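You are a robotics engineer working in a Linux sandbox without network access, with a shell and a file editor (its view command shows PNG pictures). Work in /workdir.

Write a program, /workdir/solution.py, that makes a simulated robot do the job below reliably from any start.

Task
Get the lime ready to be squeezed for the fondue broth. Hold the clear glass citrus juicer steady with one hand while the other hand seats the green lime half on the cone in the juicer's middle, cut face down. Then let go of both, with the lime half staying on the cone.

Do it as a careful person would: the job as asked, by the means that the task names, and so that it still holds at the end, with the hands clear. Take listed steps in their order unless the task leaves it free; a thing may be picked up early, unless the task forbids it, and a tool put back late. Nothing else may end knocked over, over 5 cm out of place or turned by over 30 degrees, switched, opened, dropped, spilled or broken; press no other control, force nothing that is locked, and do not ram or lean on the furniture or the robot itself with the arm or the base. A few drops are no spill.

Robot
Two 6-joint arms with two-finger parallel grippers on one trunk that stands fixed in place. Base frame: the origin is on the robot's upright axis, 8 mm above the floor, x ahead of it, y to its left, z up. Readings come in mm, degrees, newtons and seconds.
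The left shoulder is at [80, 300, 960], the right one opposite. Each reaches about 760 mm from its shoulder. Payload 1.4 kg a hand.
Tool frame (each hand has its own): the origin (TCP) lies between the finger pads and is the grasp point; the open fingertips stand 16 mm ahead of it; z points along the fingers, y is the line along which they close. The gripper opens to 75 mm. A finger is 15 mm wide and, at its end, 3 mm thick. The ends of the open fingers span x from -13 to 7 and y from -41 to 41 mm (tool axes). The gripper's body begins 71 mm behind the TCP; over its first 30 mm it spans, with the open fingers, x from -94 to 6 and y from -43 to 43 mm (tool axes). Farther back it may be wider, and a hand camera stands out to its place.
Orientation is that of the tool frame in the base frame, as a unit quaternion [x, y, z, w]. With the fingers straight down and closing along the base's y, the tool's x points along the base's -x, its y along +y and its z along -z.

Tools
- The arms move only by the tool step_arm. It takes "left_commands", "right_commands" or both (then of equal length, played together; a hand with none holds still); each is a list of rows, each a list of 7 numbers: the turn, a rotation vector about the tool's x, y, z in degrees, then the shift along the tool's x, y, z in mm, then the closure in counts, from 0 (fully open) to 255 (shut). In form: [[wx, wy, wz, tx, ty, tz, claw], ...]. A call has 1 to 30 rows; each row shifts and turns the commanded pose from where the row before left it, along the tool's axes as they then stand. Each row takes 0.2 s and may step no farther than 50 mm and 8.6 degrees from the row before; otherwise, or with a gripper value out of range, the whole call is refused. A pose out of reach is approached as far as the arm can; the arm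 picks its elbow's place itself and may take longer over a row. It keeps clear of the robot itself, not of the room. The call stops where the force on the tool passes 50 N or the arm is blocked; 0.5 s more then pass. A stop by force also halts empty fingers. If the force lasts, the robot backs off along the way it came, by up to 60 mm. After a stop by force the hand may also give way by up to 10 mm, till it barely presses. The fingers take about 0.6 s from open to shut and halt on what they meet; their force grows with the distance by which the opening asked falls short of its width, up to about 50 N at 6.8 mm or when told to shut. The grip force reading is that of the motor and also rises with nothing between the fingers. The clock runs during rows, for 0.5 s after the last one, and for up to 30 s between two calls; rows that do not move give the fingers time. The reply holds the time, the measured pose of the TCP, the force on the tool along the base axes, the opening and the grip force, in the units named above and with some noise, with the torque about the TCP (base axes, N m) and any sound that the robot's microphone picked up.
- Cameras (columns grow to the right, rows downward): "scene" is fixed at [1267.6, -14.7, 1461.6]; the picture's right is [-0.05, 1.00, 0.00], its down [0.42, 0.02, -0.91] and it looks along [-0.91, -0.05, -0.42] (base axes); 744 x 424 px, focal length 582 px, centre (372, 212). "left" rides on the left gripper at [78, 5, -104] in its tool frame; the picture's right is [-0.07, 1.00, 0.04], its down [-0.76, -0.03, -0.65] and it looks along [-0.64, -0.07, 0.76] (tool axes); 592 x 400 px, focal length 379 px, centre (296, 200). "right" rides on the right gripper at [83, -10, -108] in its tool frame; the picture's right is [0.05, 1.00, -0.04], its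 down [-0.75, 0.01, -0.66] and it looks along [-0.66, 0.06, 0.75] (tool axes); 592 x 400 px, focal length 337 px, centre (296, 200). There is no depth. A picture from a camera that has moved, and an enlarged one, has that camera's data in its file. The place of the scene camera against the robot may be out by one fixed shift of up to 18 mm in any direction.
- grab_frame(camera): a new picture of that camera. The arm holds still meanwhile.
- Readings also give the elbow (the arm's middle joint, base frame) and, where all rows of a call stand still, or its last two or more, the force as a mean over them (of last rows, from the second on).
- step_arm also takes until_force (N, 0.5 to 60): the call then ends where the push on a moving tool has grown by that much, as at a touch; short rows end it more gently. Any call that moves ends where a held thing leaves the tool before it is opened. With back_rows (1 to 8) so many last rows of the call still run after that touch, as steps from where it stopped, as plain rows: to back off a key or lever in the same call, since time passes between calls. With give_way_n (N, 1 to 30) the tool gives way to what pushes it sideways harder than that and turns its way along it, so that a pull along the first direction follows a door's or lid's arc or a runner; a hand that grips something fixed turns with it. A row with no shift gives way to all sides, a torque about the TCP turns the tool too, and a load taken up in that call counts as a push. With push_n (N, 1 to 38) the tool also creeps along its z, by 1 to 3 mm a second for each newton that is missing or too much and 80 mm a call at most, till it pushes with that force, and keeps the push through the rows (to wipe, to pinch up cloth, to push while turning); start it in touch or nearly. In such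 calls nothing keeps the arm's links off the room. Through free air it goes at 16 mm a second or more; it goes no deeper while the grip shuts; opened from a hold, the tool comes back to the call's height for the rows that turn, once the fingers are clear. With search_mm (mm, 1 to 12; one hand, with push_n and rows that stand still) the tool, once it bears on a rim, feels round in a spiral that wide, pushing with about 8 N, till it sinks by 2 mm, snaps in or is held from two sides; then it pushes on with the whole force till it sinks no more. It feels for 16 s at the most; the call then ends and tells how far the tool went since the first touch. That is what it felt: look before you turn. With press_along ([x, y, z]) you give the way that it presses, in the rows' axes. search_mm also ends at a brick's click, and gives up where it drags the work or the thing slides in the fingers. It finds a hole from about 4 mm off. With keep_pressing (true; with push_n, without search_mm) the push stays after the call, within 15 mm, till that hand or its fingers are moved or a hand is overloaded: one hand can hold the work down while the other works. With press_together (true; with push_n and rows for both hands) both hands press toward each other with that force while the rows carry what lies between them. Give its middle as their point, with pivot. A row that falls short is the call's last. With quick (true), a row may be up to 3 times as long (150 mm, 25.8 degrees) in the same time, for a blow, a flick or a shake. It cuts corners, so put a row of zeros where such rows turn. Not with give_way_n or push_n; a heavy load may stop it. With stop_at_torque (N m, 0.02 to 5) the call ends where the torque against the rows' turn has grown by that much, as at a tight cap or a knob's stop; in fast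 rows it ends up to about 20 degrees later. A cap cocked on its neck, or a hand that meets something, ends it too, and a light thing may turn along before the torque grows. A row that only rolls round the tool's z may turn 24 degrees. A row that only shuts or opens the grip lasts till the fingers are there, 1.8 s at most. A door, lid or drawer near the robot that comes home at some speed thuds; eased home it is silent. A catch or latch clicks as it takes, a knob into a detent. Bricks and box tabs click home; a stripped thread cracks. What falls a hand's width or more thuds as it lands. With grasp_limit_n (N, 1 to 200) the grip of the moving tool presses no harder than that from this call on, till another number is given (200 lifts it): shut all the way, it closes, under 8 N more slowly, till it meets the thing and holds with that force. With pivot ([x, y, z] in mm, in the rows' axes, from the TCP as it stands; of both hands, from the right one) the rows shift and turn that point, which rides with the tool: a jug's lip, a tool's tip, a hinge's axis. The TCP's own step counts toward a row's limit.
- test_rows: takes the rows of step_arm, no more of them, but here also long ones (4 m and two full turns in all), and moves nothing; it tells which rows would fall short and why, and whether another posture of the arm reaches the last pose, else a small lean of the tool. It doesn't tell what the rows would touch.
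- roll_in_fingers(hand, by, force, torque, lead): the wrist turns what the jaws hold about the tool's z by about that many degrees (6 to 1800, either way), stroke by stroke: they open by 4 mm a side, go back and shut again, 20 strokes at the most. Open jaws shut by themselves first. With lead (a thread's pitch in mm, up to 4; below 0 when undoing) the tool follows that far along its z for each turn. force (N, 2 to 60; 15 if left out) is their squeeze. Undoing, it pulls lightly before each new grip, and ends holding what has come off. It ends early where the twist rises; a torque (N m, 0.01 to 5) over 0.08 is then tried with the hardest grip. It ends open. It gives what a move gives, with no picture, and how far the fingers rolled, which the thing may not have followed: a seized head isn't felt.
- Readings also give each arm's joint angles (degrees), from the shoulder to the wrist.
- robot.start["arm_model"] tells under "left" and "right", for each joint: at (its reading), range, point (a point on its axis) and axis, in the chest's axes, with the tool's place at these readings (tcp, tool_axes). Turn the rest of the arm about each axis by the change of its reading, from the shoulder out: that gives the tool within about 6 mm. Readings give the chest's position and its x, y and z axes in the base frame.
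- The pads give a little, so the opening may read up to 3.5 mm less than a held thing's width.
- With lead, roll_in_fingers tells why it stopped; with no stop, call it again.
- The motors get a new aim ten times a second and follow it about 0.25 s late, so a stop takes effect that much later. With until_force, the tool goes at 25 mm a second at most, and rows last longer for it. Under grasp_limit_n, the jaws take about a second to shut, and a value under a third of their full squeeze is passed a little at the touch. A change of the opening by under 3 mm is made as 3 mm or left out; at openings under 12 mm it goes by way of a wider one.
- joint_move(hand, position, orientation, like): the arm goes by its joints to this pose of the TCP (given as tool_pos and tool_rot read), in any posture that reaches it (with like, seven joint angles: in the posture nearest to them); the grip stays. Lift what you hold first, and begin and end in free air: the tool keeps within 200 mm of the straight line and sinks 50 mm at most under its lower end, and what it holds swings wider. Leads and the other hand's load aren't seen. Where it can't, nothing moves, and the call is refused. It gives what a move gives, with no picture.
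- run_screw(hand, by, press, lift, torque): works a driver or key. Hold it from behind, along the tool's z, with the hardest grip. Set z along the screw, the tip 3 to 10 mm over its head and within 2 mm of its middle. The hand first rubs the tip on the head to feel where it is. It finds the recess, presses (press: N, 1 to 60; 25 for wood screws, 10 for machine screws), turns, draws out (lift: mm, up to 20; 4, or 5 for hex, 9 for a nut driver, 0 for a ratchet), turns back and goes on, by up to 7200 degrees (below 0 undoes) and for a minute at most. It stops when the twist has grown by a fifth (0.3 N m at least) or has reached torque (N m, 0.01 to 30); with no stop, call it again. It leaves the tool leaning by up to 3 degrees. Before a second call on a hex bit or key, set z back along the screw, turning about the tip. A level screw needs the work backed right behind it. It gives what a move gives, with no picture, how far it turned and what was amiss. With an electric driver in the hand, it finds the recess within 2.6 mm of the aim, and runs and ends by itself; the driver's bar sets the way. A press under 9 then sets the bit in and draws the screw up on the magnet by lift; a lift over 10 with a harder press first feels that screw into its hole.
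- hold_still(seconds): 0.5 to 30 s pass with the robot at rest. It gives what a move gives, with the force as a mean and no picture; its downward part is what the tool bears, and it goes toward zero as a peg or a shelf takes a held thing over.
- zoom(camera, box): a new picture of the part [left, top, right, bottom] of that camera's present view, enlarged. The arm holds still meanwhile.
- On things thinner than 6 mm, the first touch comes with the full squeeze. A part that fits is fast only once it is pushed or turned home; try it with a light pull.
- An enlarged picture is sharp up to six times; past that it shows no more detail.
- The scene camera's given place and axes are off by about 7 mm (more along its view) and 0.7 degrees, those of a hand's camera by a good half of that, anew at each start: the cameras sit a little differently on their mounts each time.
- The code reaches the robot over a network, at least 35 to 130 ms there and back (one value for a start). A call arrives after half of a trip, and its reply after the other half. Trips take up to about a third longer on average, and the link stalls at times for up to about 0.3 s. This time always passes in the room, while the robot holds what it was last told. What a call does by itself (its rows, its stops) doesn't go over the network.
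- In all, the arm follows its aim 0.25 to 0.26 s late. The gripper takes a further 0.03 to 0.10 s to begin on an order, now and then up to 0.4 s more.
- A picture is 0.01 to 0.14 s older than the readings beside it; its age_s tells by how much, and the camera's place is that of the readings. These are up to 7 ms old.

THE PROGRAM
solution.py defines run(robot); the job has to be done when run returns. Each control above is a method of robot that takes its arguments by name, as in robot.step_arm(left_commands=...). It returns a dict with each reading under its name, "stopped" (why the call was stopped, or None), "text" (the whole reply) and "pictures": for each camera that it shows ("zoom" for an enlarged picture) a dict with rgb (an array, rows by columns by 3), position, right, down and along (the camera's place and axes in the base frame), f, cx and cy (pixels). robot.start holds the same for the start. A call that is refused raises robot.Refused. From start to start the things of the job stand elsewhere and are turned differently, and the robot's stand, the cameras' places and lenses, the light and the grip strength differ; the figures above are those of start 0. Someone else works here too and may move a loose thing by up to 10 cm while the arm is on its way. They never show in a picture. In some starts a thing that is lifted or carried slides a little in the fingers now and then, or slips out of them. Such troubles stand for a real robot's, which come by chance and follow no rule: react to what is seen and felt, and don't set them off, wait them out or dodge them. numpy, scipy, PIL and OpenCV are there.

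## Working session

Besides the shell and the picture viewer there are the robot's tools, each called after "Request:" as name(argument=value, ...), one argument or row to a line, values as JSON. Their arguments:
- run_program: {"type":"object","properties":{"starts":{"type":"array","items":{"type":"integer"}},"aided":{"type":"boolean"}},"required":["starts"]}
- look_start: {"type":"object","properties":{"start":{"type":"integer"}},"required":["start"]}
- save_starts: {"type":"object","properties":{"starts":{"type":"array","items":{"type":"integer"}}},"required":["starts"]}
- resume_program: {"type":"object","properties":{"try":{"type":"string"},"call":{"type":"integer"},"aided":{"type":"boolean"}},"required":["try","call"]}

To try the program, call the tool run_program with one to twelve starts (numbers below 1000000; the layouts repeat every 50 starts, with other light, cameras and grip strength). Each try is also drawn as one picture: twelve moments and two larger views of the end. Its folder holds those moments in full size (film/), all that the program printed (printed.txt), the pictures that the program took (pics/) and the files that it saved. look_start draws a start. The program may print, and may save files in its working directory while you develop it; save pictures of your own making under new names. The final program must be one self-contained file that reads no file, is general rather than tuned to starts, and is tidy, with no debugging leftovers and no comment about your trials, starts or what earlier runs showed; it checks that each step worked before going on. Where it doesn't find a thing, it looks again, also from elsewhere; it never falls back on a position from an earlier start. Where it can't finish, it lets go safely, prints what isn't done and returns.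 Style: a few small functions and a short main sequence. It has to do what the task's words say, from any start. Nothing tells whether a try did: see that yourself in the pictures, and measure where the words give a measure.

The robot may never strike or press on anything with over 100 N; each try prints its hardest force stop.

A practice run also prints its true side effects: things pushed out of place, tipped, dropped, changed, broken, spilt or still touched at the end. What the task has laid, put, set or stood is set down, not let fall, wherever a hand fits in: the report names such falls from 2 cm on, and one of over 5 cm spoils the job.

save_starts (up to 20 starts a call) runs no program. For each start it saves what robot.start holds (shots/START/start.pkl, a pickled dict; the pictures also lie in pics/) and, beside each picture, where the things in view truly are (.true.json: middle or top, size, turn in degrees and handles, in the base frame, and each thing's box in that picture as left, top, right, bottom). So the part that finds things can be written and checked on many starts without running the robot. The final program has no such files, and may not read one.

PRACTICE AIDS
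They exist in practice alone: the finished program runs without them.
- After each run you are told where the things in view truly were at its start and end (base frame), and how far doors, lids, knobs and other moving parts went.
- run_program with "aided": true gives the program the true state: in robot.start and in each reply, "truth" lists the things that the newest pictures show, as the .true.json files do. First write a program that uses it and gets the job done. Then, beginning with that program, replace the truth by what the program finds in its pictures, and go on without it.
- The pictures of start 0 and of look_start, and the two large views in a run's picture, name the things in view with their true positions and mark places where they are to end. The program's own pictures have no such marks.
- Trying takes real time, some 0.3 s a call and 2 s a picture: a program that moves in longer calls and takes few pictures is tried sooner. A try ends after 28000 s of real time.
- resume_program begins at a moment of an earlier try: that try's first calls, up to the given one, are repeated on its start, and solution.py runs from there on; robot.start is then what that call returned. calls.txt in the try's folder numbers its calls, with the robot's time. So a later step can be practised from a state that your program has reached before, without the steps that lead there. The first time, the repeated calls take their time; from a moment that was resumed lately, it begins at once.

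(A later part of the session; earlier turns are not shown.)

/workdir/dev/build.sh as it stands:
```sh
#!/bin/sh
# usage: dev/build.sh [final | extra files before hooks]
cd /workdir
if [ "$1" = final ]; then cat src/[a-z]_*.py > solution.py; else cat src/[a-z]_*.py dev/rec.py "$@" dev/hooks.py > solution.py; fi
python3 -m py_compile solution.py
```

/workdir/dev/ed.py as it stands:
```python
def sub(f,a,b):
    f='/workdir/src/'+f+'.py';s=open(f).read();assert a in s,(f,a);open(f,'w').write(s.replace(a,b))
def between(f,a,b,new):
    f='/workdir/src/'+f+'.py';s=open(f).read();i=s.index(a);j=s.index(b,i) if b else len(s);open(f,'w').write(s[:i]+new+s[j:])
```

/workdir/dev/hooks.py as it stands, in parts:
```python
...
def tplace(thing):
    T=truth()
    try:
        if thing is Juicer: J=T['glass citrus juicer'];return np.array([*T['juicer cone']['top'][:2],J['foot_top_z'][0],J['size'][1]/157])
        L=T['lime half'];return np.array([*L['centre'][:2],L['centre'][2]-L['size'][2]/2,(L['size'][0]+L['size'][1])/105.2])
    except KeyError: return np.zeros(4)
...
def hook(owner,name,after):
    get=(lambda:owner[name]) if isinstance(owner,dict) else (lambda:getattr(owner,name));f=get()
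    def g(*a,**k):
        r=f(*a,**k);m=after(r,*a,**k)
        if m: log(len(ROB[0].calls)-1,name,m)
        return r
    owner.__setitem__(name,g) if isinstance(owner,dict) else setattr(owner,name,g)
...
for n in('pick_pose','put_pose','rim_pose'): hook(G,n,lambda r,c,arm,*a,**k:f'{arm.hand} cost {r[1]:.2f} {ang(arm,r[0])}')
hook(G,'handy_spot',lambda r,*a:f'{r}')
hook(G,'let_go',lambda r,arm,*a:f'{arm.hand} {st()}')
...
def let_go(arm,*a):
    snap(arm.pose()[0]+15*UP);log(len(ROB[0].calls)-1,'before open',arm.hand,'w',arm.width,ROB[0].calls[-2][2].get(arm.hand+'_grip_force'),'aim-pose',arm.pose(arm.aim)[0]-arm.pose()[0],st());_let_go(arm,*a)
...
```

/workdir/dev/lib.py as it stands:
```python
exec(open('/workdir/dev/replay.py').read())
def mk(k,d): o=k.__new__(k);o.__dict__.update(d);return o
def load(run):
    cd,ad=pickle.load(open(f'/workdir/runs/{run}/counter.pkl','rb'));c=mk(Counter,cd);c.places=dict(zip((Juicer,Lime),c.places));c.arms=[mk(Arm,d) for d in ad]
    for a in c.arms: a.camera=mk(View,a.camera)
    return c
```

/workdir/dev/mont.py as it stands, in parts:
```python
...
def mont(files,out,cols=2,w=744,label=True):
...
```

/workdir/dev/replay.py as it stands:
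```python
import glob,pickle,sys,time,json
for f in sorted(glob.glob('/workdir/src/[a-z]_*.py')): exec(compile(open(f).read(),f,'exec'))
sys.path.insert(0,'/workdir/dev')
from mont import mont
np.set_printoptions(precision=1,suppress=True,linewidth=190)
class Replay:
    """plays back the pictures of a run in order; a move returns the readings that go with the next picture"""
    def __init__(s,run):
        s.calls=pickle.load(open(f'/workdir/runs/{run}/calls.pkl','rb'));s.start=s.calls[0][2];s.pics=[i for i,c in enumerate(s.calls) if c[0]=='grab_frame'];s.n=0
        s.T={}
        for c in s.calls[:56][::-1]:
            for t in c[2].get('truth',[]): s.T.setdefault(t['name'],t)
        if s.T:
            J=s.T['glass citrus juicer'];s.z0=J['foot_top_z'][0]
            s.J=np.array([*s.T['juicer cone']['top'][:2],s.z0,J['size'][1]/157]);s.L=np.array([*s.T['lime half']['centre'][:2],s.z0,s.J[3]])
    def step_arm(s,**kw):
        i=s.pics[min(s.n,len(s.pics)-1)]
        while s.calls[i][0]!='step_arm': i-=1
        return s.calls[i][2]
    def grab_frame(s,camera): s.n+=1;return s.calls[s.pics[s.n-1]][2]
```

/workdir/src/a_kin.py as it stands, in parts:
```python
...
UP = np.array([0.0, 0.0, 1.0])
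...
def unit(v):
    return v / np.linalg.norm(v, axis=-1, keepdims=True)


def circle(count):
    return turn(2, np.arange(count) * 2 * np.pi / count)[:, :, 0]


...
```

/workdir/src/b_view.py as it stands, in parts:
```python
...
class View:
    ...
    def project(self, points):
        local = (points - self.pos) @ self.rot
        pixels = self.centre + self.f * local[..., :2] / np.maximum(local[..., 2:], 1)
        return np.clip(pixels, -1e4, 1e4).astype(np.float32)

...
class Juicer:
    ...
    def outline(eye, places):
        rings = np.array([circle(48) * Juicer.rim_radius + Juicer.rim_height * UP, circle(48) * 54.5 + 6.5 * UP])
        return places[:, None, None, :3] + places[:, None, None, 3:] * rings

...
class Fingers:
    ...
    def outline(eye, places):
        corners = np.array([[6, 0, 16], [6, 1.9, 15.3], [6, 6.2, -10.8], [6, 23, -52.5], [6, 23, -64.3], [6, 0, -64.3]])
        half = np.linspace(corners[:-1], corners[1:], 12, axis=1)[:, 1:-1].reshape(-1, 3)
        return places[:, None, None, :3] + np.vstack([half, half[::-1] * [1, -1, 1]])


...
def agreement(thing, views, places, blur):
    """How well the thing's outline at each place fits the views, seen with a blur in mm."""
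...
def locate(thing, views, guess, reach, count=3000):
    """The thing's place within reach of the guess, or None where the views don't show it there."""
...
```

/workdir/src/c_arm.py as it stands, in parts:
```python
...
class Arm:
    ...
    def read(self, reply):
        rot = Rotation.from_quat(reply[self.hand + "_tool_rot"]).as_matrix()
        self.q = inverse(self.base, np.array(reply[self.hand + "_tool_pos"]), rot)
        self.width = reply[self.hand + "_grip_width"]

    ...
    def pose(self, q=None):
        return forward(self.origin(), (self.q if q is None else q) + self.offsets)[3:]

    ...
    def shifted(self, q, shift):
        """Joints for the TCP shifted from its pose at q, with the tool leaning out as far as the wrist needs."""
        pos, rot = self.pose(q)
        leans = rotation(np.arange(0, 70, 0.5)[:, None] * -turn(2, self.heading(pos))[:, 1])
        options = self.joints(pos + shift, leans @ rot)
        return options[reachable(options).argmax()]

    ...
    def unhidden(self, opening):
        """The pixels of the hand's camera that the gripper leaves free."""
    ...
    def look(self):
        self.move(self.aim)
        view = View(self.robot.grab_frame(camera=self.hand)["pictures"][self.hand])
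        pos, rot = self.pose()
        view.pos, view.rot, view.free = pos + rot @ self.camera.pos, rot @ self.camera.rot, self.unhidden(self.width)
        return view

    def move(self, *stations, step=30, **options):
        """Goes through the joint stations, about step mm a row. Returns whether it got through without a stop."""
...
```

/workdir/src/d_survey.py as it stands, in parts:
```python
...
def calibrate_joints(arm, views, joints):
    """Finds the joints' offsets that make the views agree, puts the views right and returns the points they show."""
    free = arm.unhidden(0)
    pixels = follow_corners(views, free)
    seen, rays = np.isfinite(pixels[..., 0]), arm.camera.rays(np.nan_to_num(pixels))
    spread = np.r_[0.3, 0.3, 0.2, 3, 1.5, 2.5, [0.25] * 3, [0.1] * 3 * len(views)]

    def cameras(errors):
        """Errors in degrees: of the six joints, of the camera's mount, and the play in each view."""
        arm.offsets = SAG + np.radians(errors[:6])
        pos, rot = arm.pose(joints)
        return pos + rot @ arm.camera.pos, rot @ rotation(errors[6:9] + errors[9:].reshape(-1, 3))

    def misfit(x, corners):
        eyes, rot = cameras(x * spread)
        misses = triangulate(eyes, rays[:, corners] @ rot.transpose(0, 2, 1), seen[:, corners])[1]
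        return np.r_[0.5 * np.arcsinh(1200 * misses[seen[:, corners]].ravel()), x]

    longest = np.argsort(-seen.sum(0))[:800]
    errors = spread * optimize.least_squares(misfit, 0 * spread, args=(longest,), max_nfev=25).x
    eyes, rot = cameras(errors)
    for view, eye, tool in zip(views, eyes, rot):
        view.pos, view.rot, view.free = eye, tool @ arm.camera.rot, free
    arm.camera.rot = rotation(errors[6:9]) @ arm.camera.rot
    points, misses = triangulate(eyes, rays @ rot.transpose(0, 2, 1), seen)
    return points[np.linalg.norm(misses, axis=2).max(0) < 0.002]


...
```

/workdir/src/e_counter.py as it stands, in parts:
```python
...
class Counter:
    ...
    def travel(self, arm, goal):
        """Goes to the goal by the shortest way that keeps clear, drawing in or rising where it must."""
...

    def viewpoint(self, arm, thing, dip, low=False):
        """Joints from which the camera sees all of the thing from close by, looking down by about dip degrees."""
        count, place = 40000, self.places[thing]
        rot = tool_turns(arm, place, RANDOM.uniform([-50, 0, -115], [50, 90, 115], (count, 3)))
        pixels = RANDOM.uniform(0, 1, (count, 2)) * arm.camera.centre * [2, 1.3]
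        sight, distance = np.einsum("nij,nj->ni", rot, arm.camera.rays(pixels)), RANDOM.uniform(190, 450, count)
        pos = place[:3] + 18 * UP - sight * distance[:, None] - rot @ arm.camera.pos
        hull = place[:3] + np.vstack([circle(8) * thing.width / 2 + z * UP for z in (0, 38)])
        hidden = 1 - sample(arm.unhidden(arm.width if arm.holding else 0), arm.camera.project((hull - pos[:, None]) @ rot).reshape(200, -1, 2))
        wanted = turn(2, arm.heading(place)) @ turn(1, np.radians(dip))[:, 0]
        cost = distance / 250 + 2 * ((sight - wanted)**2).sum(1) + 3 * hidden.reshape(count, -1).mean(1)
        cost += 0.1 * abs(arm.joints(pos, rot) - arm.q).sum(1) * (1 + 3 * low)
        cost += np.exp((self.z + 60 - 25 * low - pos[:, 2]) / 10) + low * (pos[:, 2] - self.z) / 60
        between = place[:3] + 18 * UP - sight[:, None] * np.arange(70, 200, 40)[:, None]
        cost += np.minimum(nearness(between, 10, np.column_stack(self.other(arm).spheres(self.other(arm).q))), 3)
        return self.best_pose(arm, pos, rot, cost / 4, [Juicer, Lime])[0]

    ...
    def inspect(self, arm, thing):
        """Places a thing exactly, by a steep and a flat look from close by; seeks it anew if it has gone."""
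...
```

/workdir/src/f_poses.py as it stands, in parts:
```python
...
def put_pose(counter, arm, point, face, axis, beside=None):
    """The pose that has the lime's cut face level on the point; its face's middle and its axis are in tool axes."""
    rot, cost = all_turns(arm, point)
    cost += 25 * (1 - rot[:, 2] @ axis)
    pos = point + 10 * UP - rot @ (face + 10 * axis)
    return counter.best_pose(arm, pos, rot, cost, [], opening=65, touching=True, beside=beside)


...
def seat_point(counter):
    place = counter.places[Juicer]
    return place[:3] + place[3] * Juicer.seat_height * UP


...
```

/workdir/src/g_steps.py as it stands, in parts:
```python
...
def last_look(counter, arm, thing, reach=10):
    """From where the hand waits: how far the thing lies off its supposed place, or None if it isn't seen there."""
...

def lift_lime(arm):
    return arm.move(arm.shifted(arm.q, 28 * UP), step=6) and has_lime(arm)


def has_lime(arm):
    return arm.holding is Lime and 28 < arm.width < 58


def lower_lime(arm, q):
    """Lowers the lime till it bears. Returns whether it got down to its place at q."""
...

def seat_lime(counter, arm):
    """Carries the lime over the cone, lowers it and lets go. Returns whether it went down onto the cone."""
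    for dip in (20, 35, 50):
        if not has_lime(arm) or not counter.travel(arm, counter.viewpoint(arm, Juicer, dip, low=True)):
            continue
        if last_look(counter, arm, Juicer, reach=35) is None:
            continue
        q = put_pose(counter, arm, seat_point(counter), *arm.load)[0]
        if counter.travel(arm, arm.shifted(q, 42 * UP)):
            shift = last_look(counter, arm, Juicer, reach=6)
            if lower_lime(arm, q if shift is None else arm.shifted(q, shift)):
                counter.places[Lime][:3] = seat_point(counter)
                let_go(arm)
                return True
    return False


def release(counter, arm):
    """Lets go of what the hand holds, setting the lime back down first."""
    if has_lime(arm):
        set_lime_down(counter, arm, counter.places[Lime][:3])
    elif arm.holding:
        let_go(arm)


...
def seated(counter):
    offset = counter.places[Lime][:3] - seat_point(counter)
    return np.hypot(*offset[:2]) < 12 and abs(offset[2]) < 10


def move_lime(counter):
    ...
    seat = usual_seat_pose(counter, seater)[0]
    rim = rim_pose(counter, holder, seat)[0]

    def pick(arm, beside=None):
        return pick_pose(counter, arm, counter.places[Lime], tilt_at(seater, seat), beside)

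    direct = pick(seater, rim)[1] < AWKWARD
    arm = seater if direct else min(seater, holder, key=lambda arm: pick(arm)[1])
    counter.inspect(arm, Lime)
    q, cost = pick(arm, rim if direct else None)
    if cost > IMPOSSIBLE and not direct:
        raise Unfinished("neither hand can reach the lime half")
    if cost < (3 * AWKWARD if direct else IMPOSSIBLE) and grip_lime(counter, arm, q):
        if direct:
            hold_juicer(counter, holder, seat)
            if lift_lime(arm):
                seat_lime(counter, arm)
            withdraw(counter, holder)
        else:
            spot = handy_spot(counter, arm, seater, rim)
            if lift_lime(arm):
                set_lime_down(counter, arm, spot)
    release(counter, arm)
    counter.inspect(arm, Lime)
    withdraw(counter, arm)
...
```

Request:
resume_program(
  try="018_start7",
  call=85,
  aided=true,
)

```text
start 7: the program ran to its end; ended at 413 s after 174 calls; force stops 0; side effects: lemongrass was pushed out of place; picture: runs/019_start7/film.png
truly, at the start (base frame, mm): glass citrus juicer middle [488.0, 123.0, 873.0], turned 119.0 degrees; lime half middle [601.0, -134.0, 864.0], turned 87.0 degrees; juicer cone top [496.0, 128.0, 876.0], turned -102.0 degrees; four zone key middle [389.0, 387.0, 854.0], slid to -0.0 (shut 0.0, open 1.0); three zone key middle [386.0, 429.0, 854.0], slid to -0.0 (shut 0.0, open 1.0); two zone key middle [384.0, 472.0, 854.0], slid to -0.0 (shut 0.0, open 1.0); wooden spoon middle [515.0, -385.0, 857.0], turned -3.0 degrees; washing-up liquid bottle middle [543.0, -272.0, 955.0], turned -78.0 degrees; lid middle [543.0, -272.0, 1056.0], turned -78.0 degrees; spring onion middle [655.0, 129.0, 878.0], turned -87.0 degrees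; top utensil unit drawer middle [558.0, 57.0, 734.0], slid to 0.0 (shut 0.0, open 450.0); teaspoon middle [712.0, 219.0, 877.0], turned -6.0 degrees; saucepan middle [653.0, 446.0, 904.0], turned 155.0 degrees; spring onion middle [694.0, 113.0, 878.0], turned -87.0 degrees; fondue pot middle [546.0, -597.0, 899.0], turned -67.0 degrees; lemongrass stalk middle [677.0, -185.0, 854.0], turned 11.0 degrees
truly, at the end (base frame, mm): glass citrus juicer middle [488.0, 123.0, 873.0], turned 119.0 degrees; lime half middle [701.0, -158.0, 864.0], turned 151.0 degrees; juicer cone top [496.0, 128.0, 876.0], turned -102.0 degrees; lemongrass stalk middle [686.0, -213.0, 853.0], turned 3.0 degrees; lemongrass stalk middle [668.0, -233.0, 854.0], turned 11.0 degrees; small garnish bowl middle [692.0, -318.0, 867.0], turned -87.0 degrees; garlic clove middle [827.0, -260.0, 863.0], turned -122.0 degrees; spring onion leaf middle [748.0, 8.0, 878.0], turned to 0.0 degrees (shut -70.0, open 70.0); side plate middle [854.0, -261.0, 859.0], turned -87.0 degrees; spring onion leaf middle [721.0, 20.0, 874.0], turned to 0.0 degrees (shut -70.0, open 70.0); spring onion leaf middle [754.0, 15.0, 873.0], turned to 0.0 degrees (shut -70.0, open 70.0); spring onion leaf middle [765.0, 13.0, 880.0], turned to 0.0 degrees (shut -70.0, open 70.0); washing-up liquid bottle middle [543.0, -272.0, 955.0], turned -78.0 degrees; garlic clove middle [880.0, -239.0, 863.0], turned -67.0 degrees; spring onion leaf middle [729.0, 27.0, 873.0], turned to 0.0 degrees (shut -70.0, open 70.0); garlic clove middle [868.0, -277.0, 863.0], turned 43.0 degrees
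truly, parts that move: four zone key slides from 0 (shut) to 1 (open) mm: -0 at the start, -0 to -0 on the way, -0 at the end; three zone key slides from 0 (shut) to 1 (open) mm: -0 at the start, -0 to -0 on the way, -0 at the end; two zone key slides from 0 (shut) to 1 (open) mm: -0 at the start, -0 to -0 on the way, -0 at the end; top utensil unit drawer slides from 0 (shut) to 450 (open) mm: 0 at the start, 0 to 0 on the way, 0 at the end; store cupboard door turns from 0 (shut) to 108 (open) degrees: 0 at the start, 0 to 0 on the way, 0 at the end; spring onion leaf turns from -70 (shut) to 70 (open) degrees: 0 at the start, 0 to 0 on the way, 0 at the end; spring onion leaf turns from -70 (shut) to 70 (open) degrees: -0 at the start, -0 to -0 on the way, -0 at the end; spring onion leaf turns from -70 (shut) to 70 (open) degrees: 0 at the start, 0 to 0 on the way, 0 at the end
```

```bash
cd /workdir && grep -E "EXP|!!|Error" runs/019_start7/log.txt | cut -c1-170
```

```text
   !! 9 step_arm {'stopped': 'stopped in row 4 (right hand): the held thing left the tool; the commanded pose is now the measured one', 'stopped in row 4 (right hand)': '
EXP 0 -10 20 h15.7 | shut fw-4 z0 t0 w40.9 | lift fw-5 z-3 t5 w40.2 | carry fw3 z-30 t0 w10.5
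EXP -5 -10 20 h27.1 | shut fw4 z-9 t0 w41.6 | lift fw6 z-13 t1 w41.3 | carry fw4 z-13 t5 w40.6
EXP 5 -10 20 h32.1 | shut fw-22 z-8 t0 w0.0 | lift fw-20 z-39 t0 w0.0 | carry fw-20 z-36 t0 w0.0
   !! 55 step_arm {'stopped': 'stopped in row 4 (right hand): the held thing left the tool; the commanded pose is now the measured one', 'stopped in row 4 (right hand)': 
EXP 0 -10 8 h31.5 | shut fw-14 z-14 t0 w14.7 | lift fw-15 z-44 t0 w0.0 | carry fw-11 z-32 t0 w0.0
   !! 72 step_arm {'stopped': 'stopped in row 10 (right hand): the held thing left the tool; the commanded pose is now the measured one', 'stopped in row 10 (right hand)'
EXP -5 -2 20 h35.5 | shut fw12 z-15 t4 w39.5 | lift fw16 z-37 t0 w4.2 | carry fw13 z-40 t0 w0.0
   !! 88 step_arm {'stopped': 'stopped in row 9 (right hand): the held thing left the tool; the commanded pose is now the measured one', 'stopped in row 9 (right hand)': 
EXP 0 -2 20 h37.9 | shut fw4 z-17 t3 w33.9 | lift fw-0 z-31 t0 w0.0 | carry fw5 z-43 t0 w0.0
EXP 0 -2 8 h33.9 | shut fw-17 z-12 t0 w0.0 | lift fw-19 z-33 t0 w0.0 | carry fw-18 z-27 t0 w0.0
EXP 10 -10 20 h38.2 | shut fw-21 z-9 t0 w0.0 | lift fw-20 z-36 t0 w0.0 | carry fw-19 z-33 t0 w0.0
EXP 5 -2 20 h38.2 | shut fw-15 z-12 t0 w0.0 | lift fw-17 z-39 t0 w0.0 | carry fw-15 z-31 t0 w0.0
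   !! 151 step_arm {'stopped': 'stopped in row 1 (right hand): the held thing left the tool; the commanded pose is now the measured one', 'stopped in row 1 (right hand)':
EXP -10 -10 20 h34.8 | shut fw-10 z-17 t0 w12.6 | lift fw-9 z-46 t0 w0.0 | carry fw-5 z-33 t0 w0.0
EXP 0 3 20 h37.8 | shut fw-12 z-14 t0 w0.0 | lift fw-13 z-33 t0 w0.0 | carry fw-13 z-42 t0 w0.0
```

```bash
cd /workdir && cat > dev/w9.py <<'E'
exec(open('/workdir/dev/lib.py').read())
ims=[]
for d in sorted(sum([glob.glob(f'/workdir/runs/{p}*') for p in sys.argv[1:]],[])):
    for call,name,views,guess,reach,r,true,T in pickle.load(open(d+'/loc.pkl','rb')):
        if name=='Juicer' and len(views)==1:
            L=T['lime half'];p=np.array([*L['centre'][:2],L['centre'][2]-L['size'][2]/2,(L['size'][0]+L['size'][1])/105.2]);v=mk(View,views[0])
            if np.linalg.norm(p[:3]-v.pos)>170: continue
            fr=v.free;v.free=np.ones_like(v.free);e=locate(Lime,[v],p,np.array([18,18,18,0]))
            s=unit((p[:3]-v.pos)*[1,1,0])
            print(d.split('/')[-1],call,reach[0],'tilt',L['tilt'],None if e is None else (np.array([s,np.cross(UP,s),UP])@(e-p)[:3],'%.2f'%agreement(Lime,[v],e[None],2)[0]),'J',None if r is None else np.array([s,np.cross(UP,s),UP])@(r-true)[:3])
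            if reach[0]<20:
                im=v.rgb.copy()
                for t,q,col in((Lime,e,(255,0,0)),(Juicer,r,(255,255,0))):
                    for x in v.project(t.outline(v.pos,q[None])).reshape(-1,2) if q is not None else(): cv2.circle(im,np.round(x).astype(int),2,col,-1)
                ims.append(im)
mont(ims[:9],'/tmp/m.png',3,500)
E
python3 dev/w9.py 012 018
```

```text
012_start0 152 10 tilt 16 (array([ 3.9, -4.6, -3.2]), '0.60') J None
012_start1 116 10 tilt 12 (array([ 1.1, -0.3,  1.2]), '0.48') J None
012_start2 180 10 tilt 1 (array([ 8.7, -0.4, -2.5]), '0.50') J [ 2.6 -0.7  0.5]
012_start25 155 10 tilt 7 (array([ 8.5, -3.5, -1.6]), '0.53') J [-0.7 -1.7  6.1]
018_start0 110 35 tilt 46 (array([ 18.7,  -4.5, -13.1]), '0.60') J [-5.5  3.8 -2.4]
018_start0 114 6 tilt 14 (array([ 5.6, -5.1, -3.5]), '0.49') J None
018_start10 114 35 tilt 9 (array([ 7. , -2.2, -1.7]), '0.58') J [-0.8  0.5  0.7]
018_start10 117 6 tilt 5 (array([ 4.3,  0.6, -1.4]), '0.66') J [-4.2  3.5  3.7]
018_start10 126 35 tilt 13 (array([15.4,  1.9, -2.2]), '0.60') J [-3.2  2.9  1.4]
018_start10 129 6 tilt 4 (array([ 5.2,  3.8, -1.5]), '0.68') J [-4.6  6.3  3.2]
018_start3 144 35 tilt 8 (array([3.7, 0.6, 3.1]), '0.69') J [ 4.2 -8.4  5.2]
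018_start3 147 6 tilt 1 (array([ 8.8, -8.5,  5.9]), '0.76') J [  6.1 -10.4   9.2]
018_start4 112 35 tilt 16 (array([7.9, 6.2, 1.2]), '0.42') J [3.2 2.9 0.5]
018_start4 115 6 tilt 7 (array([-0.3,  7. ,  3.7]), '0.62') J [-2.5  4.6  4.5]
018_start5 142 35 tilt 28 (array([12.5,  2. ,  2.9]), '0.50') J None
018_start5 145 35 tilt 19 (array([11.4,  2.9,  1.7]), '0.40') J [-1.9  5.5  4.2]
018_start5 148 6 tilt 2 (array([ 8.9,  2. , -0.8]), '0.66') J None
```

View /tmp/m.png

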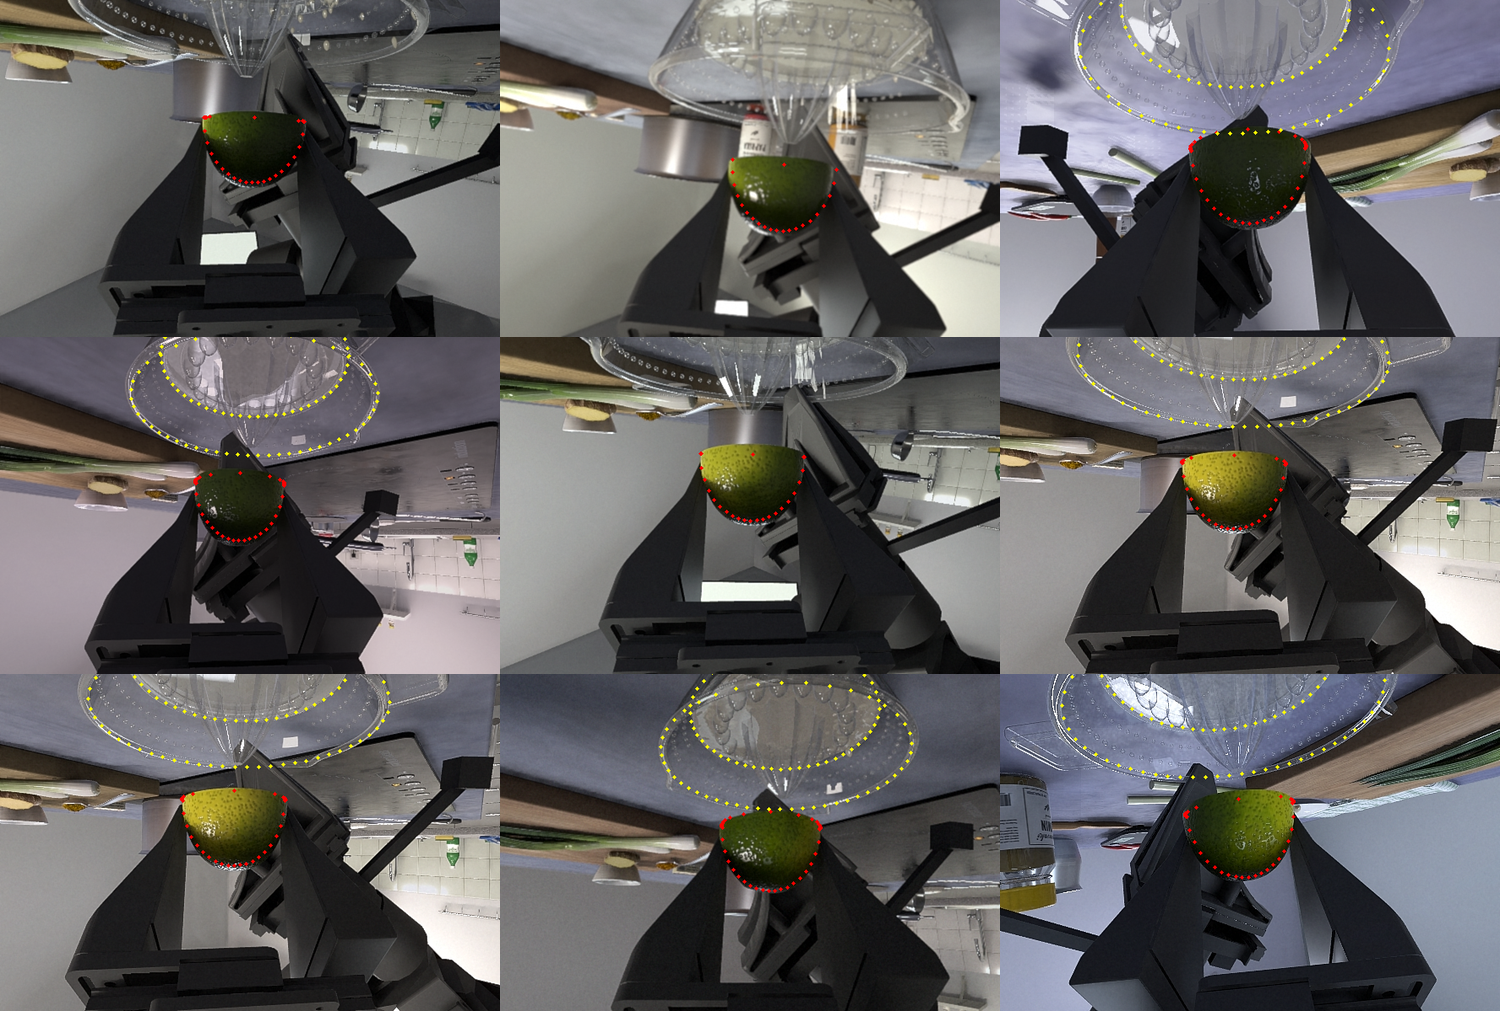

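```bash
cd /workdir && python3 - <<'E'
exec(open('dev/ed.py').read())
between('g_steps','def lift_lime','def has_lime','''def sight_lime(counter, arm):
    """Where the hand's camera sees the held lime, in tool axes, or None."""
    view = arm.look()
    view.free, (pos, rot) = arm.camera.free, arm.pose()
    place = locate(Lime, [view], np.r_[pos + rot @ arm.load[0], counter.places[Lime][3]], np.array([25, 25, 20, 0]))
    return None if place is None else (place[:3] - pos) @ rot


def lift_lime(arm):
    return arm.move(arm.shifted(arm.q, 28 * UP), step=6) and has_lime(arm)


''')
between('g_steps','def seat_lime','def release','''def seat_lime(counter, arm):
    """Carries the lime over the cone, makes up for how far it has slid in the fingers, lowers it and lets go."""
    gripped = sight_lime(counter, arm)
    q = put_pose(counter, arm, seat_point(counter), *arm.load)[0]
    if not (lift_lime(arm) and counter.travel(arm, arm.shifted(q, 44 * UP)) and has_lime(arm)):
        return
    carried, shift = sight_lime(counter, arm), last_look(counter, arm, Juicer, reach=6)
    if shift is not None:
        q = arm.shifted(q, shift)
    if gripped is not None and carried is not None:
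        arm.load = arm.load[0] + carried - gripped, arm.load[1]
        q = arm.shifted(q, arm.pose(q)[1] @ (gripped - carried))
    if lower_lime(arm, q):
        counter.places[Lime][:3] = seat_point(counter)
        let_go(arm)


''')
sub('g_steps','''    counter.inspect(arm, Lime)
    q, cost = pick(arm, rim if direct else None)''','''    if direct:
        juicer = counter.inspect(arm, Juicer)
    counter.inspect(arm, Lime)
    q, cost = pick(arm, rim if direct else None)''')
sub('g_steps','''            if lift_lime(arm):
                seat_lime(counter, arm)''','''            if np.linalg.norm(counter.places[Juicer] - juicer) < 25:
                counter.places[Juicer] = juicer
                seat_lime(counter, arm)''')
sub('g_steps','< 12 and abs(offset[2]) < 10','< 15 and abs(offset[2]) < 13')
sub('e_counter',', dip, low=False):',', dip):')
sub('e_counter','arm.unhidden(arm.width if arm.holding else 0)','arm.unhidden(0)')
sub('e_counter',' * (1 + 3 * low)','')
sub('e_counter',"np.exp((self.z + 60 - 25 * low - pos[:, 2]) / 10) + low * (pos[:, 2] - self.z) / 60","np.exp((self.z + 60 - pos[:, 2]) / 10)")
s=open('dev/hooks.py').read()
s=s.replace("hook(G,'handy_spot'","hook(G,'sight_lime',lambda r,c,arm:f'{r} true {(tplace(Lime)[:3]-arm.pose()[0])@arm.pose()[1]} load {arm.load[0]}')\nhook(G,'handy_spot'")
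open('dev/hooks.py','w').write(s)
E
dev/build.sh && time python3 dev/dry.py 009_start4 | tail -12 | cut -c1-170
```

```text
The lime half sits on the cone.
cpu 34.665112336
real	0m26.489s
user	0m33.427s
sys	0m1.911s
```

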